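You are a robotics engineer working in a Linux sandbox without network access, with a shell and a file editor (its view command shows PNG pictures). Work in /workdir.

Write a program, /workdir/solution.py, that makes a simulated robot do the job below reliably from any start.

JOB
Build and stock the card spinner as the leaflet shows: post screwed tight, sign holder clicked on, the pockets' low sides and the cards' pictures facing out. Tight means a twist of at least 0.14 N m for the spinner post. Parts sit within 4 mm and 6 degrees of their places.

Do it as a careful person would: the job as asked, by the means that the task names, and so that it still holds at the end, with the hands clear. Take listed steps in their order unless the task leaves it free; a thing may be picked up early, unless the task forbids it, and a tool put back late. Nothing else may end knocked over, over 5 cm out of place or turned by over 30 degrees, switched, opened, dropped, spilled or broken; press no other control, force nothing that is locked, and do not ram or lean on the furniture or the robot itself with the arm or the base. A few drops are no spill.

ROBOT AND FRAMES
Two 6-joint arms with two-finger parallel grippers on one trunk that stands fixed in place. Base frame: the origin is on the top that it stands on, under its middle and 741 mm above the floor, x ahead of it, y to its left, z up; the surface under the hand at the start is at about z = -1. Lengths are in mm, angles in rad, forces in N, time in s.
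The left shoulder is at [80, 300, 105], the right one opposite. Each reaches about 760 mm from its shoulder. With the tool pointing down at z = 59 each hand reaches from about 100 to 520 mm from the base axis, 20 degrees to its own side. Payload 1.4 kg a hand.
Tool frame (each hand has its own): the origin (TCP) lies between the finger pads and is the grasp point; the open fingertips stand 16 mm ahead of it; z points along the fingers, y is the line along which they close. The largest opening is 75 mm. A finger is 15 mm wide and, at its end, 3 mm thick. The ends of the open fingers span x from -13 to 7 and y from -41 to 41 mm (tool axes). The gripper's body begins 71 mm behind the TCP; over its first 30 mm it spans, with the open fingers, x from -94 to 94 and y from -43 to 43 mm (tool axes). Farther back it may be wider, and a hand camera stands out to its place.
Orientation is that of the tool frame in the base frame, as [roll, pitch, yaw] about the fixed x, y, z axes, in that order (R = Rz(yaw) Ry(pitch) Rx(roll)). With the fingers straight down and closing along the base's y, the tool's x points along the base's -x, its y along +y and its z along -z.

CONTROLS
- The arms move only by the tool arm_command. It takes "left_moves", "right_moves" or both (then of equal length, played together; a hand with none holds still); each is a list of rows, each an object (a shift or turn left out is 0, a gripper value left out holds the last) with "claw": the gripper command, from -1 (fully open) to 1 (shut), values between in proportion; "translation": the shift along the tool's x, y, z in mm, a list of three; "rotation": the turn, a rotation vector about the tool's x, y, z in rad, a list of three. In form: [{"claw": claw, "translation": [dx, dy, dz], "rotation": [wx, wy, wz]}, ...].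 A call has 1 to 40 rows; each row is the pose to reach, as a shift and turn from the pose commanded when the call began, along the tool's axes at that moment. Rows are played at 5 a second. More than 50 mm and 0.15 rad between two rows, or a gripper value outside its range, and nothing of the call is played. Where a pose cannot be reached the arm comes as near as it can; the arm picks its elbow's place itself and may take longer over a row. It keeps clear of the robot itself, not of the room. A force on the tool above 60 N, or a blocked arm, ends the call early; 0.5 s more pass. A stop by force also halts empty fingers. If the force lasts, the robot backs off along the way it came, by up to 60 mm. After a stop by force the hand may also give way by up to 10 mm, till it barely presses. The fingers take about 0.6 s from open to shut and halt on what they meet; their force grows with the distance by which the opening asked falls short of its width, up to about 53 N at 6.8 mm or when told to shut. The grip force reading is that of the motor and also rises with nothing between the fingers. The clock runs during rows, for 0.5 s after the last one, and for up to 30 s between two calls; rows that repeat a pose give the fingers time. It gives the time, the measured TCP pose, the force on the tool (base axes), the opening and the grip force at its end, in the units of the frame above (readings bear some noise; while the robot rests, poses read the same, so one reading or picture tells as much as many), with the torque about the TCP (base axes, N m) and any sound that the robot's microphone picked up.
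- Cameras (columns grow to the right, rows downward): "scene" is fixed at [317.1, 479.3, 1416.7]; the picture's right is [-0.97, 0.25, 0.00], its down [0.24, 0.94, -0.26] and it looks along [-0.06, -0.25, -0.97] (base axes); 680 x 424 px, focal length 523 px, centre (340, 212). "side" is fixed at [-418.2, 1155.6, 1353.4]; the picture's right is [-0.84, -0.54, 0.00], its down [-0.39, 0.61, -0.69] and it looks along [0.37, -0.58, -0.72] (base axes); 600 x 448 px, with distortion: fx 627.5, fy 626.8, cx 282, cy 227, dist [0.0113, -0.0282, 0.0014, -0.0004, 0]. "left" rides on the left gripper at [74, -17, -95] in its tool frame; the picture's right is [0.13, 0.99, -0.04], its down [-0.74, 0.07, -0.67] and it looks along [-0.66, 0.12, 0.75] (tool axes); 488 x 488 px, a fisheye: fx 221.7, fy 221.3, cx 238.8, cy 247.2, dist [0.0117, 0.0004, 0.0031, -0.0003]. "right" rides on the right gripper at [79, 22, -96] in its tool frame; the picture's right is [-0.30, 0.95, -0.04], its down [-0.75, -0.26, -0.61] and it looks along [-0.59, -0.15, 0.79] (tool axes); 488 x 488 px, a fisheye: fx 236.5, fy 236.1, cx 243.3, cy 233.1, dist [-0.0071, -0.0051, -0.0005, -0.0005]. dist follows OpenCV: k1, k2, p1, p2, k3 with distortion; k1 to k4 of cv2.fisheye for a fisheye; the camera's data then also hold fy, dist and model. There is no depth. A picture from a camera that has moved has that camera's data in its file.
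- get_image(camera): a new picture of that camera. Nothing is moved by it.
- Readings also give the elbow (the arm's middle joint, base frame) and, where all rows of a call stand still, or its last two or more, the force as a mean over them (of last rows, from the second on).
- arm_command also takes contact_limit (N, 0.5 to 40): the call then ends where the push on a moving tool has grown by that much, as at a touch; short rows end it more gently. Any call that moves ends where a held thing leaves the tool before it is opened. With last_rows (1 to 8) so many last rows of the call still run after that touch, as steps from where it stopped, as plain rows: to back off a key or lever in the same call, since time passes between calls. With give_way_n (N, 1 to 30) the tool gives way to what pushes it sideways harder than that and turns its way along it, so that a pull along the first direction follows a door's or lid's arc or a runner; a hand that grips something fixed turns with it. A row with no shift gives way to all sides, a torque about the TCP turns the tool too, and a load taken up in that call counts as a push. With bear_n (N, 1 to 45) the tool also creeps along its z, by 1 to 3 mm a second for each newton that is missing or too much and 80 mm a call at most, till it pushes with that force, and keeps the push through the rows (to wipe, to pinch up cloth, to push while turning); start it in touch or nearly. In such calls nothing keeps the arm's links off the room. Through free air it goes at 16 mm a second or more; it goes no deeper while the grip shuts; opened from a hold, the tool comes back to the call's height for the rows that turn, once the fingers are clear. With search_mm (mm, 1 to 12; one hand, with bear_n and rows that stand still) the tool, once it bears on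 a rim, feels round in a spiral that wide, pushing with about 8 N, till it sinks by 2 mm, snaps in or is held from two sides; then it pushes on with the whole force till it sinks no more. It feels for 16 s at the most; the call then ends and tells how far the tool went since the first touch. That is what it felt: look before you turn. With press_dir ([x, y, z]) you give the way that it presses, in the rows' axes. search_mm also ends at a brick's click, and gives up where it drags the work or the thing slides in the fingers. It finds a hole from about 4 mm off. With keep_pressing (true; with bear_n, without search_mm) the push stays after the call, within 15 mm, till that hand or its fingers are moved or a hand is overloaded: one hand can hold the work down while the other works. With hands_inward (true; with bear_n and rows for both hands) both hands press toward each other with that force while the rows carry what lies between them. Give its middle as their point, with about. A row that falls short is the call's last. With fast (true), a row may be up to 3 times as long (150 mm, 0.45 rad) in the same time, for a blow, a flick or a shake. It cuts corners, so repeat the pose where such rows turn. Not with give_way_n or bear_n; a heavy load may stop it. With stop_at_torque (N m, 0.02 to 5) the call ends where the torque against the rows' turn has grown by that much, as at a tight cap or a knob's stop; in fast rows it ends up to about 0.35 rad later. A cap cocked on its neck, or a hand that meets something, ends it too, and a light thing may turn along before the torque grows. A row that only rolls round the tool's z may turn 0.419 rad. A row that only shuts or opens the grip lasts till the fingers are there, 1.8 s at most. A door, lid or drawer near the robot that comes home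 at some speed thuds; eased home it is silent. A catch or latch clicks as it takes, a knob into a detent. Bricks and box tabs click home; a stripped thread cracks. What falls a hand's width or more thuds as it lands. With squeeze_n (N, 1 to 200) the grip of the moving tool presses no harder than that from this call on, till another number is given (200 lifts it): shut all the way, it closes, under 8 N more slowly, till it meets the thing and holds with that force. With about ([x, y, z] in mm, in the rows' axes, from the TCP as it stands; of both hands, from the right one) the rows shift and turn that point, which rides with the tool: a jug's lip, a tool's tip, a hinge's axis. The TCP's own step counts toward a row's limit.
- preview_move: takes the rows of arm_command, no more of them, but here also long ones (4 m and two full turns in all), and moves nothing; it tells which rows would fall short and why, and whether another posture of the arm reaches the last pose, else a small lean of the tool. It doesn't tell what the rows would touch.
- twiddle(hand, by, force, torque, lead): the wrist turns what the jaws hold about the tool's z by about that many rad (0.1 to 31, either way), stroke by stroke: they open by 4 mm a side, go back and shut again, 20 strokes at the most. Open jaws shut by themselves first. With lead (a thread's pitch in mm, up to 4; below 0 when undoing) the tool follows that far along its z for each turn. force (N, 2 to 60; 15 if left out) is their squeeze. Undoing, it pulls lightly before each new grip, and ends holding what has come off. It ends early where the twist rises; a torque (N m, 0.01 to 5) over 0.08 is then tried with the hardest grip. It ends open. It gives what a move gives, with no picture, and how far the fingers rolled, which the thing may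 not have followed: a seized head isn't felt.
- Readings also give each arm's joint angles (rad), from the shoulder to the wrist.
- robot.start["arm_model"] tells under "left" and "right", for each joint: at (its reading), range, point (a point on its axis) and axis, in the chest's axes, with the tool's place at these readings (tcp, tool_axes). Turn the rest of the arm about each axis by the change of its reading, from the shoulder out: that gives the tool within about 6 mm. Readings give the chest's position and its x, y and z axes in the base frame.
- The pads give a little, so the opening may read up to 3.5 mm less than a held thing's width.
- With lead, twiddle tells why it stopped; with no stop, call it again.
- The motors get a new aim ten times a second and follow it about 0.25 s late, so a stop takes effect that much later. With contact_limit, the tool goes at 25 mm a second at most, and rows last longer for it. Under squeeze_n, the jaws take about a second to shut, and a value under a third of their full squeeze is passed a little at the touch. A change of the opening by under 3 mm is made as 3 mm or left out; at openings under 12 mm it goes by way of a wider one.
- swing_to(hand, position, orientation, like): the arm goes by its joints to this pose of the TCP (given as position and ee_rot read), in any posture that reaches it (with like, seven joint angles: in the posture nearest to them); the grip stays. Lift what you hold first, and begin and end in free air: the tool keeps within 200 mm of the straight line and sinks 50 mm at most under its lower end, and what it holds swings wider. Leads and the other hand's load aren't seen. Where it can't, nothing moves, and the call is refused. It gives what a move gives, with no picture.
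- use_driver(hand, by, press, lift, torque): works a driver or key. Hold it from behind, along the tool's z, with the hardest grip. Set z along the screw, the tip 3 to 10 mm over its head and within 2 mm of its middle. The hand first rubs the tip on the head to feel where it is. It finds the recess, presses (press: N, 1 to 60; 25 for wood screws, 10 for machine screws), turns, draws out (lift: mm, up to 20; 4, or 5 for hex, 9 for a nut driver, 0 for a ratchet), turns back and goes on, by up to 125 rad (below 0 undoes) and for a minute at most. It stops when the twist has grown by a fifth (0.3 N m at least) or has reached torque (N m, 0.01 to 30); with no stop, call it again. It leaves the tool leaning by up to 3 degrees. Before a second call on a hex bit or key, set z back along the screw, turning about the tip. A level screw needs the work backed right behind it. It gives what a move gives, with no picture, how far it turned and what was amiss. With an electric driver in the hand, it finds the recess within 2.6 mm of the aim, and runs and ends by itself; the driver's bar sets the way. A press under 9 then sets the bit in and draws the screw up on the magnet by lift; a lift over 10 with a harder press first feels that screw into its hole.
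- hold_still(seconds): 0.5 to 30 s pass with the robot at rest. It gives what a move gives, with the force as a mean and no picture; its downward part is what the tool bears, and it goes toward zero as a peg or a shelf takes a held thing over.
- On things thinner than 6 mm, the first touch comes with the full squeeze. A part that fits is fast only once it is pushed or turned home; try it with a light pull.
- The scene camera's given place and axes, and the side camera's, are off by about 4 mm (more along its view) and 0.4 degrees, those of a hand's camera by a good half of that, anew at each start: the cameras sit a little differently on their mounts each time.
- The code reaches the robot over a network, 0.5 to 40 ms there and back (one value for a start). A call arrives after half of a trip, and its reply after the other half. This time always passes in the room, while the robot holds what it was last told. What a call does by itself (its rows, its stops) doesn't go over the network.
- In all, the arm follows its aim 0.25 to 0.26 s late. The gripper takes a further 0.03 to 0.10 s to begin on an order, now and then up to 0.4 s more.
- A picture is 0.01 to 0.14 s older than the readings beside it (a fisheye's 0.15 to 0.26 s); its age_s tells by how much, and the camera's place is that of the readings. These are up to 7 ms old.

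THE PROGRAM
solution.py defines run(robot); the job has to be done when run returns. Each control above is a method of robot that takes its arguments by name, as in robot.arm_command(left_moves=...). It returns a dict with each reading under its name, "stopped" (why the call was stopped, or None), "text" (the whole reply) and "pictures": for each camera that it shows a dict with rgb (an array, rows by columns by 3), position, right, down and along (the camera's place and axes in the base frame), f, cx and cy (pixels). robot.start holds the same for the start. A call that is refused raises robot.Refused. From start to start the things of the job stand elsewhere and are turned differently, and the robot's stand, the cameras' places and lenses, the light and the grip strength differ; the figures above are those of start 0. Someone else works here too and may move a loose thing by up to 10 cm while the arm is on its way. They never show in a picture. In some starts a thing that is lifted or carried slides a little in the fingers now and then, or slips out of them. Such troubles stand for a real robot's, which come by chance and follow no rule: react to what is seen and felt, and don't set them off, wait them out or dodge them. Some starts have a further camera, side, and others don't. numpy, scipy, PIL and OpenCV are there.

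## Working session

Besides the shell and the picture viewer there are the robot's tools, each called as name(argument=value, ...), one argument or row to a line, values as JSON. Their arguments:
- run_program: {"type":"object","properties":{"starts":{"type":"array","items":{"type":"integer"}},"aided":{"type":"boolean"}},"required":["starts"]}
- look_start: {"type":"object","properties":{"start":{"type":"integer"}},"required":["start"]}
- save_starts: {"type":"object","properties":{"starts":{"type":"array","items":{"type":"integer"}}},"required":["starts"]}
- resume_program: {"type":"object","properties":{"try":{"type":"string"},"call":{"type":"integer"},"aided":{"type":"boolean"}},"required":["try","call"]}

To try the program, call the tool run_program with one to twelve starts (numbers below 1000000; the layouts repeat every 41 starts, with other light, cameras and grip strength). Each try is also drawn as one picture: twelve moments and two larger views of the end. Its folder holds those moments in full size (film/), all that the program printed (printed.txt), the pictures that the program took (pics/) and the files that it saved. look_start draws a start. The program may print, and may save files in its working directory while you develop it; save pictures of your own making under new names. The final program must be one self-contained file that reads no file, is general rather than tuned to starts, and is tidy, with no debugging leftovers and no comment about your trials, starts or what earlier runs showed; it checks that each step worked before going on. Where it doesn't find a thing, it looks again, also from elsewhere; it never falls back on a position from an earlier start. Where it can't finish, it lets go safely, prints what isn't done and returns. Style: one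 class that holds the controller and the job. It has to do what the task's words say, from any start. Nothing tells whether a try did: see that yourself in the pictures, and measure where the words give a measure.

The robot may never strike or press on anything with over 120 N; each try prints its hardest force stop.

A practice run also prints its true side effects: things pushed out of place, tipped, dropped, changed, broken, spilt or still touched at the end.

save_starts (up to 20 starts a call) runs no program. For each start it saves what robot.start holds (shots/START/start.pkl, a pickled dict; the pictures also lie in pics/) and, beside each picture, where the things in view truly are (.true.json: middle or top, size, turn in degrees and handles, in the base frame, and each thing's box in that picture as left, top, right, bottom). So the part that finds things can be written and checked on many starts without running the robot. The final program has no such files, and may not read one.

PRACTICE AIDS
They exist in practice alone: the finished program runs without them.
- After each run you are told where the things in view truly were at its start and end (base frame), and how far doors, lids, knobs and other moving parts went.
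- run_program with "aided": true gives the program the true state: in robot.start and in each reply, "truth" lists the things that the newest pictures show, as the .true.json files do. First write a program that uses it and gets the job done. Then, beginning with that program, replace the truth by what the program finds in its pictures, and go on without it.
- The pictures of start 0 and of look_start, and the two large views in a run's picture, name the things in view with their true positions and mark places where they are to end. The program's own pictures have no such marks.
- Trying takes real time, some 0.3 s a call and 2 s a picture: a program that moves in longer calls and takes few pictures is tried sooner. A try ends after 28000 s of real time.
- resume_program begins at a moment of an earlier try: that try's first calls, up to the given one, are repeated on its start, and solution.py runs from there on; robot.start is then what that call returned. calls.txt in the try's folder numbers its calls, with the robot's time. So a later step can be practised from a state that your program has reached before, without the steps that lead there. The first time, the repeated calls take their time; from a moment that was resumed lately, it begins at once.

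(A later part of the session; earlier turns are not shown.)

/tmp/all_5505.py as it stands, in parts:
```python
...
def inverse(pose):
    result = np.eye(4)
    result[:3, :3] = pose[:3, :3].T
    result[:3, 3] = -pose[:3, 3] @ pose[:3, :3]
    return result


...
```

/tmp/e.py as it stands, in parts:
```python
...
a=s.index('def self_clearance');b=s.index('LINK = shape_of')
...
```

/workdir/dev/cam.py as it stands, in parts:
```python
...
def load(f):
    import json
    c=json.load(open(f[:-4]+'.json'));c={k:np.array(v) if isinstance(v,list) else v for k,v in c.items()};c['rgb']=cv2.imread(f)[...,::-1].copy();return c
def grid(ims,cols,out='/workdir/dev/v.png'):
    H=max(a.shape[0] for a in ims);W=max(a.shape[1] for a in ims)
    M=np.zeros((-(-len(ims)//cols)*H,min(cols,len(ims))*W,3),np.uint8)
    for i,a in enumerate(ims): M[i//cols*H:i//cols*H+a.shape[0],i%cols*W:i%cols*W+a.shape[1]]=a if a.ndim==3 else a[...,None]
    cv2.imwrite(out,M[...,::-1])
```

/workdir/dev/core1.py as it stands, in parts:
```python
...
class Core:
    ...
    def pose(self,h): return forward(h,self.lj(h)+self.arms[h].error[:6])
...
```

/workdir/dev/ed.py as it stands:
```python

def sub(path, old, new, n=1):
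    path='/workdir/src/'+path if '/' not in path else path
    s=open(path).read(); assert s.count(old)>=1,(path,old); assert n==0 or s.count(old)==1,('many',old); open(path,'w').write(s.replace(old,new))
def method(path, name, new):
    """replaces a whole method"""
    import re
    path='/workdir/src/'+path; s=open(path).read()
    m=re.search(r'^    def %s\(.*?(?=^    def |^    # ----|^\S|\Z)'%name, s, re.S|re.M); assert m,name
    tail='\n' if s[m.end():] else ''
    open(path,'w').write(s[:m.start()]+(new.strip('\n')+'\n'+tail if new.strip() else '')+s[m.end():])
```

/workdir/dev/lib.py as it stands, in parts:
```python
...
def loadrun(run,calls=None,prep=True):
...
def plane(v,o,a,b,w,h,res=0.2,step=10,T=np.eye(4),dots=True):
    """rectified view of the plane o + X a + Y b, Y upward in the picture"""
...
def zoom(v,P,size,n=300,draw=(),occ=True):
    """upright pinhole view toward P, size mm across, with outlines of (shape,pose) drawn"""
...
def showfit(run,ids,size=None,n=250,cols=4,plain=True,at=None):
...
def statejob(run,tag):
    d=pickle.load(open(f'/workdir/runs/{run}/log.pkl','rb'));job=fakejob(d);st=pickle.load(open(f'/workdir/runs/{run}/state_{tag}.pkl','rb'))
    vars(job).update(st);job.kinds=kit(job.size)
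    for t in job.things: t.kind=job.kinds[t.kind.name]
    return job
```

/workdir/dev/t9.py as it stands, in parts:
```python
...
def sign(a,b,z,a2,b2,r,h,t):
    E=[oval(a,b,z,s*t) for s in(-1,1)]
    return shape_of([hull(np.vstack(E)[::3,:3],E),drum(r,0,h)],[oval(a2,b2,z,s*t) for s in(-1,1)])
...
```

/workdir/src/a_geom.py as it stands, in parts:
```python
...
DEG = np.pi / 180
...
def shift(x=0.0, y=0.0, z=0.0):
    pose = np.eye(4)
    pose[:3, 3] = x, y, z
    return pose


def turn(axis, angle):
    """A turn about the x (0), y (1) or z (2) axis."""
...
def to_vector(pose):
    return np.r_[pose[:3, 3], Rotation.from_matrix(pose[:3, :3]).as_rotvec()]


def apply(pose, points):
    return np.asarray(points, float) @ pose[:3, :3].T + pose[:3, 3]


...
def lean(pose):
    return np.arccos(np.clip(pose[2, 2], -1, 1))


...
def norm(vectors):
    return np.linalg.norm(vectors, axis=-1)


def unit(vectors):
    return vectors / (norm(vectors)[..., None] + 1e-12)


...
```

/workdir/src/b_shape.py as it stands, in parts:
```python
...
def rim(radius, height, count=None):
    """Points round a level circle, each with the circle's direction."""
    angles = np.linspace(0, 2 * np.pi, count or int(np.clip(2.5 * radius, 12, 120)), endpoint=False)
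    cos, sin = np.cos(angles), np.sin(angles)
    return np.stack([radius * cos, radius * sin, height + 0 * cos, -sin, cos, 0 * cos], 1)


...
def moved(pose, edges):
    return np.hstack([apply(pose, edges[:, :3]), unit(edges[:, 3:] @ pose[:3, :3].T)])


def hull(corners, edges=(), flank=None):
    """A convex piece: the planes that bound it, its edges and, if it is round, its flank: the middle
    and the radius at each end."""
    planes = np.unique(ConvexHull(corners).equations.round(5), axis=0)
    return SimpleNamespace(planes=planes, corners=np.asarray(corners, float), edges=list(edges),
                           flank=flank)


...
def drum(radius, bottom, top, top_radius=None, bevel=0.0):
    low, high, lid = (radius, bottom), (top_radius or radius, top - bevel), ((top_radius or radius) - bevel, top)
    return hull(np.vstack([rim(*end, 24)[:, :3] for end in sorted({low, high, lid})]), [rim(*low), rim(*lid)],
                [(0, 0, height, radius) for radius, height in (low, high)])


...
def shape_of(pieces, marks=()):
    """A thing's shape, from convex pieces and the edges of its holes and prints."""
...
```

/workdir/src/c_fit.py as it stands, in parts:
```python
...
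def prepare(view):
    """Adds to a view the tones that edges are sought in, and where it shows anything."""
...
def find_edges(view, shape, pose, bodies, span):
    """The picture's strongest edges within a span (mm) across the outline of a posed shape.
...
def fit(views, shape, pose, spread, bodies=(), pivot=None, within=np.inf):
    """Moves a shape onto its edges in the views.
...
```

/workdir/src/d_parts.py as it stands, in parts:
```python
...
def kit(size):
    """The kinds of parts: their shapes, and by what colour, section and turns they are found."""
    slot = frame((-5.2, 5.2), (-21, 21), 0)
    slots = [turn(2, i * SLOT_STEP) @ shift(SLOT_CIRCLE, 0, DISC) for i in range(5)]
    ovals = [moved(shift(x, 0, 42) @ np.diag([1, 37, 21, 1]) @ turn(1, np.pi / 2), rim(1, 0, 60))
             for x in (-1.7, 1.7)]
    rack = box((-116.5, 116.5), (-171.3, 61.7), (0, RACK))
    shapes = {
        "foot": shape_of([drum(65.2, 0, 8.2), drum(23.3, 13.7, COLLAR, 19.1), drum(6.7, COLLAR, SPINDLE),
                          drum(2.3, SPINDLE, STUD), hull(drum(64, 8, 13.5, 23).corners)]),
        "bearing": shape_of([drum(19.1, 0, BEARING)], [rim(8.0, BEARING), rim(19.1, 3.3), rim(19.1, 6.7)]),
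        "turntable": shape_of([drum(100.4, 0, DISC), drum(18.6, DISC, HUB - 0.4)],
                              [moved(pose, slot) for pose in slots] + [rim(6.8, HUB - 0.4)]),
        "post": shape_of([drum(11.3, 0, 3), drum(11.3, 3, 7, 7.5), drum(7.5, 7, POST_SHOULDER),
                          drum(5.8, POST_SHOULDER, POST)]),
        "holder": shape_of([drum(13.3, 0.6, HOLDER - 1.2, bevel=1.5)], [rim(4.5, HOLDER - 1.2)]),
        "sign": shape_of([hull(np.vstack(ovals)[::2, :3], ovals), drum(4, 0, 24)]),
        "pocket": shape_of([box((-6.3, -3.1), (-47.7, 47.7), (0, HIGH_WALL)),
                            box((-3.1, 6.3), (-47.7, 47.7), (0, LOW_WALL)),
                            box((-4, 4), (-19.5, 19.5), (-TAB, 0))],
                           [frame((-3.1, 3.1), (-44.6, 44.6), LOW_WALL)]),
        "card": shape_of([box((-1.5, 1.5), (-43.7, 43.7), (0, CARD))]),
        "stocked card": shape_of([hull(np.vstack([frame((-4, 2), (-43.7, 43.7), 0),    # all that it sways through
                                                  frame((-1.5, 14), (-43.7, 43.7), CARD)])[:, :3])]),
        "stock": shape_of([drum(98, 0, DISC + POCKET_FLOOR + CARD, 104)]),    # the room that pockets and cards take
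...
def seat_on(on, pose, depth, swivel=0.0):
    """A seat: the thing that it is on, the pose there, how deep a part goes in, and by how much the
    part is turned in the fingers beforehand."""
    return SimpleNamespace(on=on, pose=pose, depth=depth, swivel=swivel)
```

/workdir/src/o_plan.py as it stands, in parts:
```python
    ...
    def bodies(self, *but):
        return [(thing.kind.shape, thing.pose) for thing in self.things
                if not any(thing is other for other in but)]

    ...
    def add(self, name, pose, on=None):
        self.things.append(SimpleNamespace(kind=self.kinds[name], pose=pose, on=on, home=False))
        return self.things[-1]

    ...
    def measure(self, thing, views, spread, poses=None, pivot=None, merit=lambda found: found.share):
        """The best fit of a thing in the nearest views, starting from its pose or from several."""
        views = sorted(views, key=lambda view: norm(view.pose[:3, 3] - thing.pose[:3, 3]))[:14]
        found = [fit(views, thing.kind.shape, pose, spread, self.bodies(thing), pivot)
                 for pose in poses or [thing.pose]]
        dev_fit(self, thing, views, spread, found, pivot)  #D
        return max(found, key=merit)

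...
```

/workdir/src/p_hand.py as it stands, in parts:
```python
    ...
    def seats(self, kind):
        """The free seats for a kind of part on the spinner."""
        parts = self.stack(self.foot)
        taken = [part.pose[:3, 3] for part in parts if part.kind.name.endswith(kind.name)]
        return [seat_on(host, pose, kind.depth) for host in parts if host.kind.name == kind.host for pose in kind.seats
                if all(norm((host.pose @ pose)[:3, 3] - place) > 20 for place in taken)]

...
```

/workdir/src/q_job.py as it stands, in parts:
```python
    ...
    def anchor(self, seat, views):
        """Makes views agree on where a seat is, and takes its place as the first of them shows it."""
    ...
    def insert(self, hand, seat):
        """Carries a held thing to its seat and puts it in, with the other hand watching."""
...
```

```bash
cd /workdir && dev/tt 059_start450 "MOVE|SPIN|MISHAP|STATE holder" 160 | tail -12; sed -n '/STATE holder1/,$p' runs/059_start450/trace.txt | grep -E "^(MOVE|SPIN|SWIVEL|PECK|HOME|SLID|DONE|MISHAP|REFIT|fit .* sign)" | sed 's/  */ /g' | cut -c1-170 | head -90
```

```text
MOVE card left 0.82 to pocket pitch 24 0. 0. 94. swivel 0 call 870 t 1463.2
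SPIN left pocket -84 -84.0
MOVE card left 0.92 to pocket pitch 24 0. 0. 94. swivel 0 call 943 t 1599.1
SPIN left pocket -72 -72.0
MOVE card left 0.18 to pocket pitch 16 0. 0. 76. swivel 0 call 1008 t 1724.4
MOVE holder left 0.24 to post pitch 24 0. 0. 18. swivel 0 call 1060 t 1817.0
STATE holder1 1113
SPIN left sign 18.33 18.33
MOVE sign left 0.8 to holder pitch 32 0. 0. 43. swivel 0 call 1131 t 1926.7
MISHAP the sign does not go in call 1330
MOVE sign left 1.35 to holder pitch 39 -0. 4. 39. swivel 0 call 1340 t 2192.9
MISHAP the sign is not in its seat call 1543
SPIN left sign 18.33 18.33
fit 174 sign [1116] share [0.35] 99 d [-1.2 -0.6 0. -0. -0. 0.1] err [-4.9 0.7 0.8] yaw -0 tilt 0.0/0
fit 175 sign [1116] share [0.35 0.41] 79 d [ 0.4 -0.5 -0. 0. -0. -0.4] err [-3.6 5.6 0.7] yaw -1 tilt 0.0/0
REFIT sign 0.41 79 3.83
fit 176 sign [1130] share [0.31] 86 d [ 1. -0.7 -0. 0. 0. -0.5] err [-4.3 4.9 0.7] yaw 0 tilt 0.0/0
fit 177 sign [1130] share [0.31 0.36] 101 d [ 0.4 -0.7 -0. 0. -0. -0.6] err [-4.8 0.4 0.7] yaw 0 tilt 0.0/0
REFIT sign 0.36 101 4.27
MOVE sign left 0.8 to holder pitch 32 [ 0. 0. 43.] swivel 0 call 1131 t 1926.7
fit 178 sign [1134] share [0.47] 104 d [ 1. 0.3 0.2 0. -0. -0. ] err [-4.3 1.4 0.9] yaw 0 tilt 0.0/0
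fit 179 sign [1134] share [0.47 0.47] 104 d [ 1. 0.3 0.2 0. -0. -0. ] err [-4.3 1.4 0.9] yaw 0 tilt 0.0/0
REFIT sign 0.47 104 1.06
fit 180 sign [1150, 1152] share [0.38] 165 d [ 0.8 0.1 -2.6 0. -1.5 -0. ] err [-5.9 -1.1 2.9] yaw -0 tilt 1.3/0
fit 181 sign [1150, 1152] share [0.3 0.41] 165 d [ 3.6 -0.6 -0.3 -0.1 -0.1 0. ] err [-8.4 -3.4 4.4] yaw -0 tilt 8.1/0
fit 182 sign [1159, 1161] share [0.36] 160 d [-0.2 0.1 -0.8 -0. -0.4 -0. ] err [-6.2 0.1 3.4] yaw 0 tilt 0.3/2
fit 183 sign [1159, 1161] share [0.29 0.42] 166 d [ 0.3 -0.6 -2.2 -0.1 0.4 -0. ] err [-8.3 -1.9 4.6] yaw 0 tilt 8.6/2
SLID sign 0.98 1.17 [-6. -4.2 1.6 -4.4 7.6 0.1]
fit 184 sign [1165, 1167] share [0.44] 166 d [ 0.2 0. 0.2 -0.1 0.4 0. ] err [-9.3 -2.7 3.5] yaw 0 tilt 0.8/6
fit 185 sign [1165, 1167] share [0.29 0.44] 166 d [ 0.2 0. 0.2 -0.1 0.4 0. ] err [-9.3 -2.7 3.5] yaw 0 tilt 0.8/6
PECK sign [np.float64(0.1), np.float64(0.7)] [-0.6 0.8 14.8] aim 8.36 mouth 14.36
PECK sign [np.float64(0.3), np.float64(-0.3)] [ 0.3 -0.4 14.9] aim 8.36 mouth 14.36
PECK sign [np.float64(0.2), np.float64(-0.2)] [ 0.2 -0.1 14.5] aim 8.36 mouth 14.36
fit 186 sign [1191, 1193] share [0.41] 165 d [ 0.3 -0.5 -0.7 -0.1 0.2 0. ] err [-9.2 -2.9 4. ] yaw -0 tilt 0.1/7
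fit 187 sign [1191, 1193] share [0.32 0.41] 165 d [ 0.3 -0.5 -0.7 -0.1 0.2 0. ] err [-9.2 -2.9 4. ] yaw -0 tilt 0.1/7
fit 188 sign [1196, 1198] share [0.44] 166 d [ 0.4 0.4 0.3 -0. -0.1 0. ] err [-9.7 -3.1 3.8] yaw -0 tilt 0.1/7
fit 189 sign [1196, 1198] share [0.29 0.44] 166 d [ 0.4 0.4 0.3 -0. -0.1 0. ] err [-9.7 -3.1 3.8] yaw -0 tilt 0.1/7
fit 190 sign [1207, 1209] share [0.44] 165 d [-0.3 -0.3 0.4 -0. 0.2 0. ] err [-9.4 -2.5 3.2] yaw 0 tilt 0.4/7
fit 191 sign [1207, 1209] share [0.33 0.44] 165 d [-0.3 -0.3 0.4 -0. 0.2 0. ] err [-9.4 -2.5 3.2] yaw 0 tilt 0.4/7
PECK sign [np.float64(-0.7), np.float64(-0.1)] [-0.2 0.7 13. ] aim 8.36 mouth 14.36
PECK sign [np.float64(0.1), np.float64(-0.1)] [ 0.1 0.2 15. ] aim 8.36 mouth 14.36
PECK sign [np.float64(0.3), np.float64(-0.6)] [ 0.2 0.3 13.1] aim 8.36 mouth 14.36
fit 192 sign [1233, 1235] share [0.39] 167 d [ 0.1 0.3 -0.4 -0.1 0.1 0. ] err [-9.6 -3.1 4.1] yaw -0 tilt 0.2/8
fit 193 sign [1233, 1235] share [0.33 0.39] 166 d [ 3.1 0.3 3.1 -0.1 -0.2 0.1] err [-9.6 -3.1 4.5] yaw -0 tilt 0.4/8
fit 194 sign [1241, 1243] share [0.43] 165 d [-0.4 -0.1 0.3 0. -0.1 0. ] err [-9. -2.1 3.4] yaw -0 tilt 0.1/7
fit 195 sign [1241, 1243] share [0.33 0.43] 165 d [-0.4 -0.1 0.3 0. -0.1 0. ] err [-9. -2.1 3.4] yaw -0 tilt 0.1/7
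PECK sign [np.float64(0.1), np.float64(1.0)] [ 0.1 0.9 15.4] aim 11.36 mouth 14.36
PECK sign [np.float64(-0.3), np.float64(-0.4)] [-0.2 0.3 13.7] aim 11.36 mouth 14.36
PECK sign [np.float64(0.0), np.float64(-0.5)] [-0.1 -0.3 14.4] aim 8.36 mouth 14.36
fit 196 sign [1265, 1267] share [0.44] 166 d [ 0.1 0.1 -0.4 -0. 0. 0. ] err [-9.8 -2.9 4.1] yaw -0 tilt 0.1/7
fit 197 sign [1265, 1267] share [0.34 0.44] 166 d [ 0.1 0.1 -0.4 -0. 0. 0. ] err [-9.8 -2.9 4.1] yaw -0 tilt 0.1/7
fit 198 sign [1272, 1274] share [0.41] 165 d [-0.1 -0.2 -0.2 0. -0. 0. ] err [-9.6 -2.5 3.7] yaw -0 tilt 0.2/7
fit 199 sign [1272, 1274] share [0.32 0.41] 165 d [-0.1 -0.2 -0.2 0. -0. 0. ] err [-9.6 -2.5 3.7] yaw -0 tilt 0.2/7
PECK sign [np.float64(-0.0), np.float64(0.3)] [ 0.1 0.9 14.2] aim 8.36 mouth 14.36
PECK sign [np.float64(0.1), np.float64(0.4)] [-0.4 -0. 15.6] aim 11.36 mouth 14.36
PECK sign [np.float64(-0.3), np.float64(-0.3)] [ 0. -0.2 15.8] aim 11.36 mouth 14.36
fit 200 sign [1296, 1298] share [0.41] 166 d [ 0.1 -0. 0.6 -0.1 0.2 0. ] err [-9.2 -2.5 3.5] yaw -0 tilt 0.1/8
fit 201 sign [1296, 1298] share [0.3 0.41] 166 d [ 0.1 -0. 0.6 -0.1 0.2 0. ] err [-9.2 -2.5 3.5] yaw -0 tilt 0.1/8
fit 202 sign [1306, 1308] share [0.43] 166 d [ 0.1 0.5 -0.2 0. -0.4 0.1] err [-9.8 -2. 4.1] yaw -0 tilt 0.1/7
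fit 203 sign [1306, 1308] share [0.32 0.43] 166 d [ 0.1 0.5 -0.2 0. -0.4 0.1] err [-9.8 -2. 4.1] yaw -0 tilt 0.1/7
PECK sign [np.float64(0.3), np.float64(0.3)] [-0. -0.3 15.2] aim 8.36 mouth 14.36
PECK sign [np.float64(-0.2), np.float64(-0.1)] [-0. 0.6 13.8] aim 8.36 mouth 14.36
PECK sign [np.float64(0.7), np.float64(-0.2)] [ 0.9 0.5 13.8] aim 8.36 mouth 14.36
MISHAP the sign does not go in call 1330
MOVE sign left 1.35 to holder pitch 39 [-0. 4. 39.] swivel 0 call 1340 t 2192.9
fit 204 sign [1344, 1346] share [0.39] 160 d [ 0.3 -0.3 0.2 -0. 0.7 -0. ] err [-9.2 -3. 3.2] yaw 0 tilt 0.7/7
fit 205 sign [1344, 1346] share [0.3 0.44] 157 d [-0.8 0.4 1.1 0. -1. 0. ] err [-6.8 -0.9 2.7] yaw 0 tilt 9.1/7
fit 206 sign [1352, 1354] share [0.41] 160 d [ 0.4 0.1 -0.5 -0. 0.4 0. ] err [-10.4 -2.3 3.9] yaw 0 tilt 0.9/8
fit 207 sign [1352, 1354] share [0.37 0.41] 159 d [-3.9 0.8 -2.5 0.1 -1.4 0. ] err [-7.4 0.2 2.7] yaw 0 tilt 8.9/8
fit 208 sign [1357, 1359] share [0.4] 161 d [-0.2 -0.1 0.7 -0. 0.9 0. ] err [-9.4 -3. 2.8] yaw 0 tilt 1.4/8
fit 209 sign [1357, 1359] share [0.35 0.41] 162 d [-3.7 0. -2.1 0. 1.1 -0.1] err [-8.8 -2.5 2.2] yaw 0 tilt 1.6/8
PECK sign [np.float64(-0.3), np.float64(-0.1)] [-0.1 0.1 13.9] aim 8.36 mouth 14.36
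PECK sign [np.float64(-0.2), np.float64(-1.2)] [-0.3 -0.2 12.6] aim 8.36 mouth 14.36
PECK sign [np.float64(0.1), np.float64(0.7)] [ 0.2 0.9 13.4] aim 8.36 mouth 14.36
fit 210 sign [1387, 1389] share [0.39] 159 d [-0.1 0.1 -0.9 -0. -0.6 0.1] err [-10.1 -4.1 3.5] yaw 0 tilt 0.4/9
fit 211 sign [1387, 1389] share [0.39 0.44] 155 d [-1.2 0.7 0.6 0.1 -2.5 0. ] err [-7.2 -1.6 2.6] yaw 0 tilt 10.3/9
fit 212 sign [1398, 1400] share [0.4] 160 d [-0.4 -0. 0.5 -0. -0.3 0. ] err [-9.5 -3. 3.3] yaw 0 tilt 0.1/8
fit 213 sign [1398, 1400] share [0.34 0.41] 158 d [-1.6 0.6 2. 0.1 -1.7 0. ] err [-6.8 -0.7 2.5] yaw 0 tilt 9.4/8
PECK sign [np.float64(0.6), np.float64(-0.1)] [ 0.2 -0.1 15.6] aim 11.36 mouth 14.36
PECK sign [np.float64(-0.7), np.float64(0.3)] [-0.7 0.4 14.9] aim 11.36 mouth 14.36
PECK sign [np.float64(0.4), np.float64(-0.1)] [ 0.1 -0.4 15.7] aim 11.36 mouth 14.36
fit 214 sign [1421, 1423] share [0.4] 160 d [ 0.4 -0.1 0.5 0. 0.5 0. ] err [-9.5 -3. 3.4] yaw 0 tilt 0.5/9
fit 215 sign [1421, 1423] share [0.36 0.46] 155 d [-0.9 0.5 1.3 0. -1.9 0. ] err [-6.8 -0.8 3.1] yaw 0 tilt 10.1/9
fit 216 sign [1426, 1428] share [0.38] 160 d [ 0. 0.1 -0.3 0. -0.3 0. ] err [-9.4 -2.5 3.7] yaw 0 tilt 0.3/9
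fit 217 sign [1426, 1428] share [0.36 0.42] 159 d [-1.2 0.8 1. 0.1 -1.9 0. ] err [-6.6 -0.1 3.1] yaw 0 tilt 9.6/9
fit 218 sign [1426, 1428] share [0.23 0.42] 159 d [-1.2 0.8 1. 0.1 -1.9 0. ] err [-6.6 -0.1 3.1] yaw 0 tilt 9.6/9
PECK sign [np.float64(-0.3), np.float64(-0.6)] [-0.3 -0.3 14.7] aim 8.36 mouth 14.36
PECK sign [np.float64(-0.2), np.float64(-0.1)] [-0.1 -0. 14.4] aim 8.36 mouth 14.36
PECK sign [np.float64(0.1), np.float64(-0.6)] [-0.2 0.1 13.6] aim 8.36 mouth 14.36
fit 219 sign [1452, 1454] share [0.4] 159 d [-0. -0.1 -0.3 -0. -0.1 0. ] err [-10.6 -2.5 3.8] yaw 1 tilt 0.2/9
fit 220 sign [1452, 1454] share [0.35 0.44] 156 d [-1.2 0.5 0.8 0.1 -1.9 0. ] err [-8. -0.3 3.2] yaw 1 tilt 10.0/9
fit 221 sign [1461, 1463] share [0.41] 159 d [-0.1 -0.2 -0.1 -0. 0.1 -0. ] err [-9.6 -4.1 3.2] yaw 0 tilt 0.4/8
fit 222 sign [1461, 1463] share [0.35 0.43] 158 d [-1.8 0.6 1.4 0.1 -1.7 0. ] err [-6.6 -1.4 2.6] yaw 0 tilt 9.4/8
fit 223 sign [1468, 1470] share [0.39] 161 d [ 0.3 0.2 0.5 0. 0.5 -0. ] err [-9.7 -3.3 3.6] yaw 0 tilt 1.0/8
fit 224 sign [1468, 1470] share [0.34 0.42] 159 d [-1.1 0.9 1.7 0.1 -2. 0. ] err [-6.8 -0.9 3. ] yaw 0 tilt 9.6/8
PECK sign [np.float64(-0.1), np.float64(-0.2)] [ 0.5 0.3 14.3] aim 8.36 mouth 14.36
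PECK sign [np.float64(0.4), np.float64(-0.6)] [ 0.1 -0.6 14.2] aim 8.36 mouth 14.36
PECK sign [np.float64(-0.7), np.float64(-0.3)] [ 0. 0.1 13.8] aim 8.36 mouth 14.36
fit 225 sign [1498, 1500] share [0.41] 161 d [-0.4 -0. -0.2 0.1 0.3 -0. ] err [-9.6 -3.8 3. ] yaw 0 tilt 0.1/9
fit 226 sign [1498, 1500] share [0.36 0.47] 153 d [-2.9 0.7 0.9 0.1 0.1 -0. ] err [-6.3 -1.1 3.4] yaw 0 tilt 8.0/9
fit 227 sign [1507, 1509] share [0.4] 160 d [ 0.1 -0. -0. -0. -0.1 0. ] err [-9.8 -2.4 3.3] yaw 0 tilt 0.5/9
fit 228 sign [1507, 1509] share [0.35 0.43] 157 d [-1.5 0.6 1.3 0.1 -2.1 -0. ] err [-6.8 0.1 2.8] yaw 0 tilt 9.7/9
```

```bash
cd /workdir/dev && sed -n '/^def showfit/,$p' lib.py | head -14; cat > t86.py <<'E'
from lib import *
showfit('059_start450',[182,183,190],size=100,n=280,cols=4)
E
rm -f v.png; python3 t86.py; sed -n '/^def distinct_edges/,/^def colour_map/p' ../src/c_fit.py
```

```text
def showfit(run,ids,size=None,n=250,cols=4,plain=True,at=None):
    run=glob.glob(f'/workdir/runs/{run}')[0].split('/')[-1];X=pickle.load(open(f'/workdir/runs/{run}/log.pkl','rb'))['extra'];ims=[]
    for i in ids:
        x=X[i];d=loadrun(run,calls=(min(x['calls']),max(x['calls'])));K=kit(x['size']);s=K[x['name']].shape
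        for c in x['calls'][:2]:
            v=d['by'][c];P=apply(x['pose'],s.middle if at is None else at)
            if plain: ims.append(zoom(v,P,size or 3*s.reach,n))
            ims.append(zoom(v,P,size or 3*s.reach,n,draw=[(s,x['pose'])]+[(K[k].shape,p) for k,p in x['others'] if norm(p[:3,3]-P)<170]))
    grid(ims,cols)
def viewfix(v,V):
    """free pose correction of one view against calibrated views"""
    W=[v]+V;M=match_views(W);k=M[0]==0;M=[m[k] for m in M];C=np.array([w.pose for w in W]);x=np.zeros(6);sp=np.r_[5,5,5,.02,.02,.02]
    for tol in np.r_[np.geomspace(.02,.0015,10),[.0015]*5]:
        C[0]=nudged(v.pose,x);m,J=sight_line_misses(C,M);w=tol/(tol**2+m**2/4);J=J[:,:6]*w[:,None];N=J.T@J+np.diag(sp**-2.);x-=np.linalg.solve(N,J.T@(w*m)+x/sp**2)
def distinct_edges(view, shape, pose, bodies):
    """The visible outline of a posed shape, less the creases that blur into its silhouette."""
    eye = view.pose[:3, 3]
    edges = moved(pose, outline(shape, apply(inverse(pose), eye)))
    edges = edges[in_sight(view, edges[:, :3], bodies + [(shape, pose)])]
    sights = edges[:, :3] - eye
    across = unit(np.cross(sights, edges[:, 3:]))

    def flanked(by):
        return np.all([hidden(eye + 2 * (sights + side * by * across), eye, [(shape, pose)])
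                       for side in (-1, 1)], 0)

    return edges[~flanked(0.3) | flanked(2.2 * norm(sights)[:, None] / view.lens.focal[0])]


def find_edges(view, shape, pose, bodies, span):
    """The picture's strongest edges within a span (mm) across the outline of a posed shape.

    For each point of the outline it gives the point, its shift in the picture per mm that it
    moves, and the edges' offsets (pixels) and strengths."""
    edges = distinct_edges(view, shape, pose, bodies)
    pixels = pixels_of(view, edges[:, :3])
    slopes = pixels_of(view, edges[:, None, :3] + np.eye(3)) - pixels[:, None]
    along = unit(np.einsum("ni,nij->nj", edges[:, 3:], slopes))
    across = along[:, ::-1] * [1, -1]
    slopes = np.einsum("nij,nj->ni", slopes, across)
    reach = min(3 + np.ceil(span * norm(slopes).max(initial=0)), 30)
    steps = np.arange(-reach - 1, reach + 1.1, 0.5)
    lines = pixels[:, None] + steps[:, None] * across[:, None]
    tones = sum(sample(view.tones, lines + side * along[:, None]) for side in (-1, 0, 1)) / 3
    change = tones[:, 2:] - tones[:, :-2]
    grey = change.mean(2)
    change = np.hypot(grey, 1.5 * norm(change - grey[..., None]))
    before, at, after = change[:, :-2], change[:, 1:-1], change[:, 2:]
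    peaks = at * (at > before) * (at >= after) * (sample(view.shown, lines[:, 2:-2]) > 0.5)
    offsets = steps[2:-2] + np.clip(0.25 * (after - before) / (2 * at - before - after + 1e-9), -1, 1)
    strengths = peaks ** 2 / (peaks ** 2 + 0.035 ** 2)
    best = np.argsort(-strengths * (1 - 0.3 * abs(offsets) / reach), axis=1)[:, :5]
    return (edges[:, :3], slopes, np.take_along_axis(offsets, best, 1),
            np.take_along_axis(strengths, best, 1))


def fit(views, shape, pose, spread, bodies=(), pivot=None, within=np.inf):
    """Moves a shape onto its edges in the views.

    The spread tells how far it may shift and turn, in the frame of the pivot (its own, if none is
    given), and grow; only edges within a distance of the pivot count. The result holds the pose,
    the growth, and the share of the outline that lies on edges."""
    spread, total, rng = np.maximum(spread, 1e-6), np.zeros(7), np.random.default_rng(0)
    start, bodies = pose if pivot is None else pivot, list(bodies)
    axes, local = start[:3, :3], inverse(start) @ pose
    span = 2 * (spread[:3].max() + spread[3:].max() * shape.reach / 2)
    for width in (1.0, 0.4, 0.15, 0.0, 0.0):
        found = [find_edges(view, shape, pose, bodies, width * span + abs(total[6]) * shape.reach)
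                 for view in views]
        found = [np.concatenate(each) for each in zip(*found)]
        points, slopes, offsets, strengths = (each[norm(found[0] - start[:3, 3]) < within] for each in found)
        levers, slopes = (points - apply(start, total[:3])) @ axes, slopes @ axes
        jacobian = np.hstack([slopes, np.cross(levers, slopes), (levers * slopes).sum(1)[:, None]])
        offsets = offsets - jacobian[:, 6:] * total[6]
        blur = np.maximum(0.8, 0.3 * width * norm(jacobian * spread))[:, None]
        step = np.zeros(7)
        if width:
            some = rng.permutation(len(points))[:500]
            tries = np.vstack([step, rng.normal(size=(500, 7)) * spread * width])
            misses = ((tries @ jacobian[some].T)[..., None] - offsets[some]) / blur[some]
            scores = (strengths[some] / (1 + misses ** 2)).max(2).sum(1)
            step = tries[np.argmax(scores * (1 - 0.004 * norm((total + tries) / spread) ** 2))]
        for tolerance in np.geomspace(1.3, 0.7, 6):
            misses = offsets - (jacobian @ step)[:, None]
            weights = strengths * np.exp(-0.5 * (misses / (tolerance * blur)) ** 2)
            share = weights.max(1).sum() / (len(points) + 1)
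            weights *= strengths / (weights.sum(1)[:, None] + 0.15) / (2 * blur) ** 2
            normal = jacobian.T * weights.sum(1) @ jacobian + np.diag(spread ** -2)
            step = step + np.linalg.solve(normal, jacobian.T @ (weights * misses).sum(1)
                                          - (total + step) / spread ** 2)
        total = total + step
        pose = start @ to_pose(total) @ local
    return SimpleNamespace(pose=pose, growth=total[6], share=share, count=len(points), change=total)


# ---------------------------------------------------------------------------- finding

def ramp(values, zero, one):
    return np.clip((values - zero) / (one - zero), 0, 1)


def colour_map(view, colour):
```

View /workdir/dev/v.png

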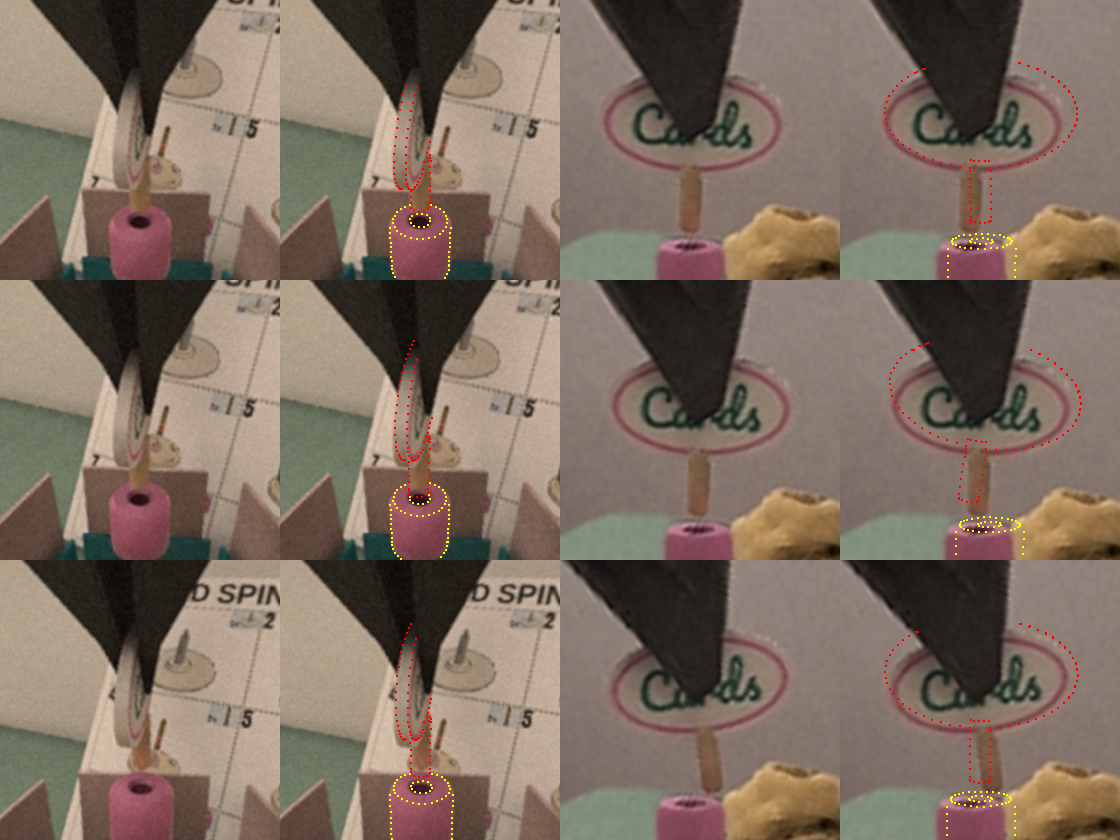

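```bash
cd /workdir/dev && sed -n '/^def shape_of/,/^def scaled/p;/^def rim/,/^def frame/p' ../src/b_shape.py | head -50; cat > t87.py <<'E'
from lib import *
# collects in-hand sign sightings (views anchored as in the run) for offline fits
out=[]
for run in sys.argv[2:]:
    run=os.path.basename(run.rstrip('/'))
    try: X=pickle.load(open(f'/workdir/runs/{run}/log.pkl','rb'))['extra']
    except Exception: continue
    done=set()
    for i,x in enumerate(X):
        if x['name']=='sign' and len(x['calls'])==2 and tuple(x['calls']) not in done and x['pivot'] is not None and len(done)<(6 if '450' in run else 2):
            done.add(tuple(x['calls']))
            d=loadrun(run,calls=(min(x['calls']),max(x['calls'])),prep=False)
            V=[d['by'][c] for c in x['calls']]
            out.append((run,i,x,V))
pickle.dump(out,open(sys.argv[1],'wb')); print(len(out))
E
export OMP_NUM_THREADS=1 OPENBLAS_NUM_THREADS=1; timeout 550 python3 t87.py /tmp/sg.pkl ../runs/059_* ../runs/053_* ../runs/052_* 2>&1 | tail -3
```

```text
def rim(radius, height, count=None):
    """Points round a level circle, each with the circle's direction."""
    angles = np.linspace(0, 2 * np.pi, count or int(np.clip(2.5 * radius, 12, 120)), endpoint=False)
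    cos, sin = np.cos(angles), np.sin(angles)
    return np.stack([radius * cos, radius * sin, height + 0 * cos, -sin, cos, 0 * cos], 1)


def frame(xs, ys, height):
def shape_of(pieces, marks=()):
    """A thing's shape, from convex pieces and the edges of its holes and prints."""
    shape = bounded(np.vstack([piece.corners for piece in pieces]),
                    planes=np.vstack([piece.planes for piece in pieces]),
                    firsts=np.cumsum([0] + [len(piece.planes) for piece in pieces[:-1]]),
                    flanks=[piece.flank for piece in pieces if piece.flank])
    edges = np.vstack([np.zeros((0, 6))] + [edge for piece in pieces for edge in piece.edges])
    edges = edges[np.unique(edges[:, :3].round(1), axis=0, return_index=True)[1]]
    across = unit(np.cross(edges[:, 3:], [0.3, 0.5, 0.8]))
    solid = sum(distance_to(shape, edges[:, :3] + np.cos(angle) * across
                            + np.sin(angle) * np.cross(across, edges[:, 3:])) < 0
                for angle in np.arange(12) * np.pi / 6)
    shape.edges = np.vstack([edges[(solid != 6) & (solid != 12)], *marks])    # without the seams
    return shape


def scaled(shape, size):
59
```

```bash
cd /workdir/dev && cat > t88.py <<'E'
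from lib import *
S=pickle.load(open('/tmp/sg.pkl','rb'));ims=[]
for run,i,x,V in S:
    v=prepare(V[1]);K=kit(x['size'])
    way=unit(v.pose[:3,3]-x['pose'][:3,3])@x['pose'][:3,0]
    if abs(way)<0.6 or '450' in run: continue
    f=fit([v],K['sign'].shape,x['pose'],[0,2,2,0.03,0,0,0])
    ims.append((f.share,way,plane(v,(np.sign(way)*1.7,0,0),(0,np.sign(way),0),(0,0,1),(-42,42),(-4,68),res=0.25,T=f.pose@np.diag([x['size']]*3+[1]),dots=False)))
ims.sort(key=lambda a:-a[0]);print([(round(a,2),round(b,1)) for a,b,_ in ims[:6]],len(ims))
M=np.median([im for _,_,im in ims[:20]],0)
red=M[...,0]-M[...,1]
row=int((68-42)/0.25);print('y',[(round(-42+k*0.25,1),int(red[row,k])) for k in range(14,50,3)],[(round(-42+k*0.25,1),int(red[row,k])) for k in range(287,323,3)])
col=int((42+8)/0.25);print('z',[(round(68-k*0.25,1),int(red[k,col])) for k in range(160,192,3)])
cv2.imwrite('v.png',np.hstack([M.astype(np.uint8)]+[im for _,_,im in ims[:2]])[...,::-1])
E
rm -f v.png; python3 t88.py | sed 's/np.float64//g'
```

```text
[((0.67), (0.9)), ((0.66), (0.9)), ((0.65), (-0.8)), ((0.64), (0.9)), ((0.64), (-0.8)), ((0.62), (-0.8))] 47
y [(-38.5, 11), (-37.8, 15), (-37.0, 15), (-36.2, 18), (-35.5, 20), (-34.8, 30), (-34.0, 41), (-33.2, 37), (-32.5, 35), (-31.8, 26), (-31.0, 26), (-30.2, 24)] [(29.8, 15), (30.5, 23), (31.2, 32), (32.0, 40), (32.8, 36), (33.5, 31), (34.2, 26), (35.0, 15), (35.8, 5), (36.5, 9), (37.2, 12), (38.0, 17)]
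z [(28.0, 9), (27.2, 12), (26.5, 22), (25.8, 29), (25.0, 34), (24.2, 35), (23.5, 34), (22.8, 23), (22.0, 14), (21.2, 18), (20.5, 15)]
```

View /workdir/dev/v.png

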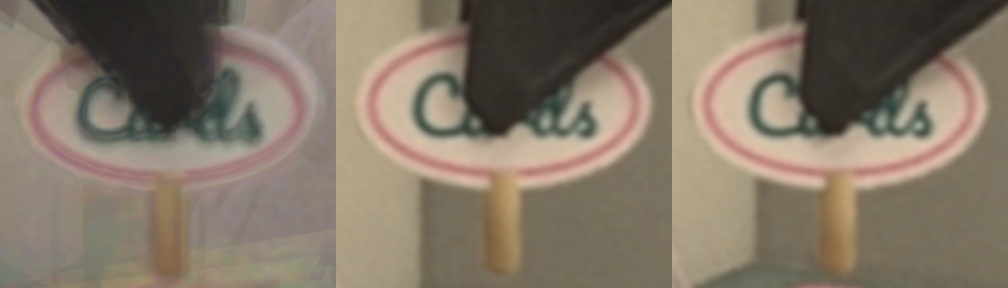

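```bash
cd /workdir && python3 - <<'E'
import sys,re; sys.path.insert(0,'/workdir/dev')
from ed import *
sub('d_parts.py','''    ovals = [moved(shift(x, 0, 42) @ np.diag([1, 37, 21, 1]) @ turn(1, np.pi / 2), rim(1, 0, 60))
             for x in (-1.7, 1.7)]
''','''    ovals = [moved(shift(x, 0, 42) @ np.diag([1, *radii, 1]) @ turn(1, np.pi / 2), rim(1, 0, 60))
             for radii in ((37, 21), (34.2, 18.8), (31.8, 16.6)) for x in (-1.7, 1.7)]    # the sign's rim and ring
''')
sub('d_parts.py','''shape_of([hull(np.vstack(ovals)[::2, :3], ovals), drum(4, 0, 24)]),''','''shape_of([hull(np.vstack(ovals[:2])[::2, :3], ovals[:2]), drum(4, 0, 24)], ovals[2:]),''')
E
cd dev; cat > t89.py <<'E'
from lib import *
import lib,copy
lib.plog=lambda *a:0
lib.dev_fit=lambda *a:0
lib.dev_err=lambda *a:0
S=pickle.load(open('/tmp/sg.pkl','rb'))[int(sys.argv[1])::2];jobs={};R=[]
for run,i,x,V in S:
    job=statejob(run,'holder1'); job.kinds=kit(job.size)
    V=[prepare(v) for v in V]; k=job.kinds['sign']; sign=job.sign; sign.pose=x['start']
    try: job.anchor(seat_on(job.holder,k.seats[0],k.depth),V)
    except RuntimeError: continue
    T={t['name']:t for v in V for t in v.truth}
    if 'oval sign' not in T or 'sign holder' not in T: continue
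    old=copy.deepcopy(k); old.shape.edges=old.shape.edges[:-240]; row=[]
    for kind in (old,k):
        sign.kind=kind; pads=x['pivot']; spread=x['spread']
        merit=lambda e:e.share*e.count**0.2
        found=job.measure(sign,V,spread,pivot=pads)
        slides=[shift(z=-drop) @ pads @ turn(1, angle * DEG) @ inverse(pads) @ sign.pose for drop in (-5,0,5) for angle in (-8,0,8)]
        slid=job.measure(sign,V,spread,slides,pads,merit)
        found=slid if merit(slid) > merit(found) * (1 + 2 / np.sqrt(found.count + 1)) else found
        e=apply(found.pose,k.shape.middle)-T['oval sign']['centre']-(apply(job.holder.pose,job.holder.kind.shape.middle)-T['sign holder']['centre'])
        row+=[found.share,found.count,lean(found.pose)/DEG-T['oval sign']['tilt'],norm(e[:2]),e[2]]
    R.append(row)
    if '450' in run or abs(row[7])>2: print(run,i,np.array(row))
R=np.array(R);print(len(R),'mean',abs(R).mean(0),'\nmin',R.min(0),'\nmax',R.max(0))
E
export OMP_NUM_THREADS=1 OPENBLAS_NUM_THREADS=1; (python3 t89.py 0 > /tmp/a 2>&1 & python3 t89.py 1 >/tmp/b 2>&1; wait); tail -12 /tmp/a /tmp/b 2>/dev/null || (tail -n 12 /tmp/a; tail -n 12 /tmp/b)
```

```text
059_start412 171 [  0.42 177.    -2.48   0.83   0.82   0.41 302.    -2.44   1.07   1.17]
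059_start450 182 [  0.42 166.     6.58   4.1    2.81   0.4  267.    -1.44   0.92   1.17]
059_start450 186 [  0.41 165.    -6.91   4.95   1.8    0.42 274.    -5.21   5.02   0.36]
059_start450 190 [  0.43 165.    -6.56   5.16   1.56   0.41 276.    -5.89   5.27  -0.02]
30 mean [  0.46 158.4    1.25   1.19   1.1    0.46 269.63   0.95   0.99   0.76] 
min [  0.38  57.    -6.91   0.23  -3.27   0.3  100.    -5.89   0.1   -2.53] 
max [  0.57 177.     6.58   5.16   2.81   0.59 302.     0.87   5.27   2.17]
059_start412 173 [  0.4  181.    -2.68   0.56   0.31   0.4  297.    -2.7    0.63   0.44]
059_start450 180 [  0.38 165.     1.3    1.5    1.19   0.43 267.     0.55   1.04   0.93]
059_start450 184 [  0.44 166.    -5.23   5.08   1.74   0.42 277.    -5.83   5.72  -0.01]
059_start450 188 [  0.44 166.    -6.86   5.43   2.24   0.42 277.    -5.25   5.18   0.71]
29 mean [  0.45 158.72   1.11   1.24   0.91   0.45 270.97   0.98   1.16   0.65] 
min [ 0.34 57.   -6.86  0.18 -3.15  0.3  99.   -5.83  0.1  -2.23] 
max [  0.56 181.     2.37   5.43   2.24   0.58 297.     1.76   5.72   1.63]
```

```bash
cd /workdir/dev; python3 - <<'E'
s=open('t89.py').read()
s=s.replace("old=copy.deepcopy(k); old.shape.edges=old.shape.edges[:-240]; row=[]","k3=copy.deepcopy(k); k3.shape.flanks=k3.shape.flanks*4; row=[]")
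s=s.replace("for kind in (old,k):","for kind,sides in ((k,(0,-5,5)),(k3,(0,)),(k3,(0,-5,5))):")
s=s.replace("pads @ turn(1, angle * DEG)","pads @ shift(side) @ turn(1, angle * DEG)").replace("for angle in (-8,0,8)]","for angle in (-8,0,8) for side in sides]")
s=s.replace("abs(row[7])>2","abs(row[12])>2")
open('t90.py','w').write(s)
E
export OMP_NUM_THREADS=1 OPENBLAS_NUM_THREADS=1; time (python3 t90.py 0 > /tmp/a 2>&1 & python3 t90.py 1 >/tmp/b 2>&1; wait); tail -n 12 /tmp/a; tail -n 12 /tmp/b
```

```text
059_start412 171 [  0.41 302.    -2.44   1.07   1.17   0.35 330.    -2.4    1.83   1.15   0.35 330.    -2.4    1.83   1.15]
059_start426 175 [  0.33 100.     0.71   0.69  -1.06   0.34 162.     2.59   2.37   4.26   0.34 162.     2.59   2.37   4.26]
059_start450 182 [  0.4  267.    -1.44   0.92   1.17   0.38 295.     0.48   2.74   1.5    0.38 295.     0.48   2.74   1.5 ]
059_start450 186 [  0.42 274.    -5.21   5.02   0.36   0.38 299.    -4.39   4.37   0.31   0.38 299.    -4.39   4.37   0.31]
059_start450 190 [  0.41 276.    -5.89   5.27  -0.02   0.39 303.    -4.94   4.81   0.09   0.39 303.    -4.94   4.81   0.09]
30 mean [  0.46 269.63   0.95   0.99   0.76   0.39 295.2    0.99   1.24   0.9    0.39 295.2    0.97   1.4    0.94] 
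min [  0.3  100.    -5.89   0.1   -2.53   0.21 162.    -4.94   0.21  -2.42   0.25 162.    -4.94   0.21  -2.42] 
max [  0.59 302.     0.87   5.27   2.17   0.5  330.     2.59   4.81   4.26   0.5  330.     2.59   5.36   4.26]
059_start446 175 [  0.48 279.     0.8    0.1    0.34   0.4  299.     6.     1.67   1.79   0.41 299.     6.1    2.01   1.73]
059_start450 180 [  0.43 267.     0.55   1.04   0.93   0.37 296.     2.38   3.39   1.03   0.37 296.     2.38   3.39   1.03]
059_start450 184 [  0.42 277.    -5.83   5.72  -0.01   0.4  301.    -4.     4.52   0.15   0.4  301.    -4.     4.52   0.15]
059_start450 188 [  0.42 277.    -5.25   5.18   0.71   0.39 302.    -4.5    4.84   0.74   0.39 302.    -4.5    4.84   0.74]
052_start352 168 [  0.4  221.    -0.94   0.89   0.49   0.33 261.     5.04   1.4   -1.6    0.33 264.     5.26   1.66  -1.69]
29 mean [  0.46 271.1    0.9    1.16   0.64   0.38 296.69   1.19   1.49   0.79   0.38 295.62   1.2    1.64   0.93] 
min [  0.3   99.    -5.83   0.1   -2.23   0.22 151.    -4.5    0.24  -2.62   0.22 134.    -4.5    0.24  -8.95] 
max [  0.58 302.     1.76   5.72   1.63   0.49 324.     6.     5.23   4.2    0.49 324.     6.1    7.48   1.73]
real	3m32.999s
user	6m34.425s
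sys	0m18.754s
```

```bash
cd /workdir/dev; cat > t91.py <<'E'
from lib import *
import lib,copy
lib.dev_fit=lambda *a:0
lib.dev_err=lambda *a:0
S=[s for s in pickle.load(open('/tmp/sg.pkl','rb')) if '450' in s[0] and s[1]==186]
for run,i,x,V in S:
    job=statejob(run,'holder1'); job.kinds=kit(job.size)
    V=[prepare(v) for v in V]; k=job.kinds['sign']; sign=job.sign; sign.pose=x['start'];sign.kind=k
    job.anchor(seat_on(job.holder,k.seats[0],k.depth),V)
    pads=x['pivot']; spread=x['spread'];F=[]
    for angle in (-8,0,8):
      for side in (-5,0,5):
        f=job.measure(sign,V,spread,[pads @ shift(side) @ turn(1, angle * DEG) @ inverse(pads) @ sign.pose],pads);F.append(f)
        print(angle,side,round(f.share,2),f.count,(to_vector(inverse(sign.pose)@f.pose)*[1,1,1,57,57,57]).round(1))
    ims=[]
    for f in (F[4],max(F,key=lambda f:f.share),max(F,key=lambda f:f.share*(lean(f.pose)>4*DEG))):
        ims+=[zoom(V[1],apply(f.pose,k.shape.middle),100,330,draw=[(k.shape,f.pose),(job.holder.kind.shape,job.holder.pose)])]
    grid(ims,3)
E
rm -f v.png; python3 t91.py
```

```text
stack [1191, 1193] [] 0.58 496 moved [-0.3  0.6 -0.1 -0. ] 0
  anchor left 0.59 495 [-0.1 -0.1  0.3]
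  anchor left 0.53 92 [ 0.9  0.8 -0.9]
  anchor right 0.66 129 [3.2 2.4 1.8]
  anchor right 0.7 84 [0.3 0.4 0.1]
stack own 0 anchor
-8 -5 0.4 269 [-0.2  7.5 -0.1  8.6 -0.1 -0.1]
-8 0 0.4 269 [-0.1  7.1 -0.   8.7 -0.1 -0.1]
-8 5 0.4 271 [-0.3  7.3 -1.  10.1 -0.1  0. ]
0 -5 0.36 262 [-0.4  6.3  0.4  1.3  0.  -0.1]
0 0 0.42 274 [ 0.4  0.1 -1.1  1.7 -0.1 -0.1]
0 5 0.42 276 [ 0.5 -1.8 -1.   0.7 -0.   0. ]
8 -5 0.34 265 [ 0.2 -1.5  0.1 -6.6  0.1 -0. ]
8 0 0.37 273 [ 0.2 -4.  -1.5 -6.5  0.   0. ]
8 5 0.37 276 [ 0.4 -5.  -1.5 -6.5 -0.   0.1]
```

View /workdir/dev/v.png

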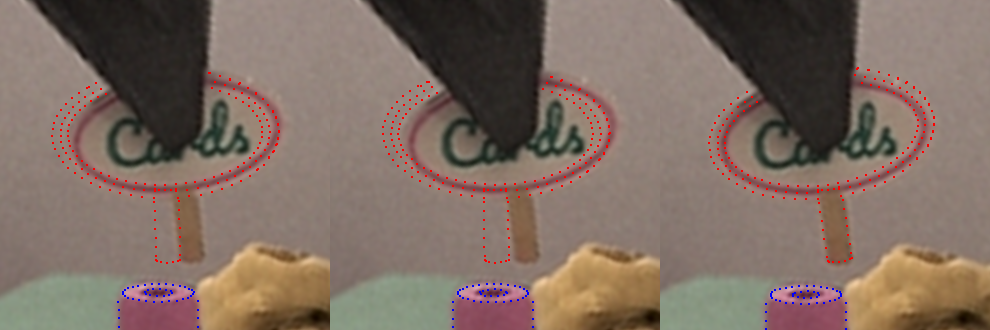

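```bash
cd /workdir/dev; cat >> t91.py <<'E'
    ims=[]
    for f in (F[4],F[1]):
        for v in V:
            g=fit([v],k.shape,f.pose,[0]*7,job.bodies(sign)); h=fit([v],k.shape,f.pose,spread,job.bodies(sign),pads)
            print(v.hand,round(g.share,2),g.count,round(h.share,2),h.change.round(2))
        ims+=[zoom(V[0],apply(f.pose,k.shape.middle),75,330,draw=[(k.shape,f.pose),(job.holder.kind.shape,job.holder.pose)])]
    ims+=[zoom(V[0],apply(f.pose,k.shape.middle),75,330)]
    p,s,o,st=find_edges(V[1],k.shape,F[1].pose,job.bodies(sign),0)
    L=apply(inverse(F[1].pose),p)/job.size; r=np.hypot(L[:,1]/33,(L[:,2]-42)/17.7); j=np.argmin(abs(o)+9*(st<0.2),1); o=o[range(len(o)),j]; st=st[range(len(o)),j]
    for n,m in (('inner',r<1),('outer',(r>1)&(r<1.08)),('rim',(r>1.08)&(L[:,2]>20)),('stem',L[:,2]<20)): print(n,m.sum(),np.median(o[m]).round(2),np.median(abs(o[m])).round(2),st[m].mean().round(2),norm(s[m]).mean().round(2))
    grid(ims,3)
E
rm -f v.png; python3 t91.py | tail -8
```

```text
left 0.52 129 0.54 [ 0.22 -0.08 -0.32  0.   -0.01  0.    0.  ]
right 0.33 145 0.36 [-0.85  0.2   0.01  0.    0.   -0.   -0.  ]
left 0.46 125 0.46 [ 0.32 -0.1  -0.29  0.    0.01  0.    0.  ]
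right 0.35 144 0.42 [ 1.61  0.36  1.09 -0.   -0.03  0.   -0.  ]
inner 50 -0.7 0.76 0.94 0.87
outer 6 0.51 0.58 0.94 0.85
rim 67 1.34 1.39 0.86 0.87
stem 21 -0.61 0.61 0.93 0.89
```

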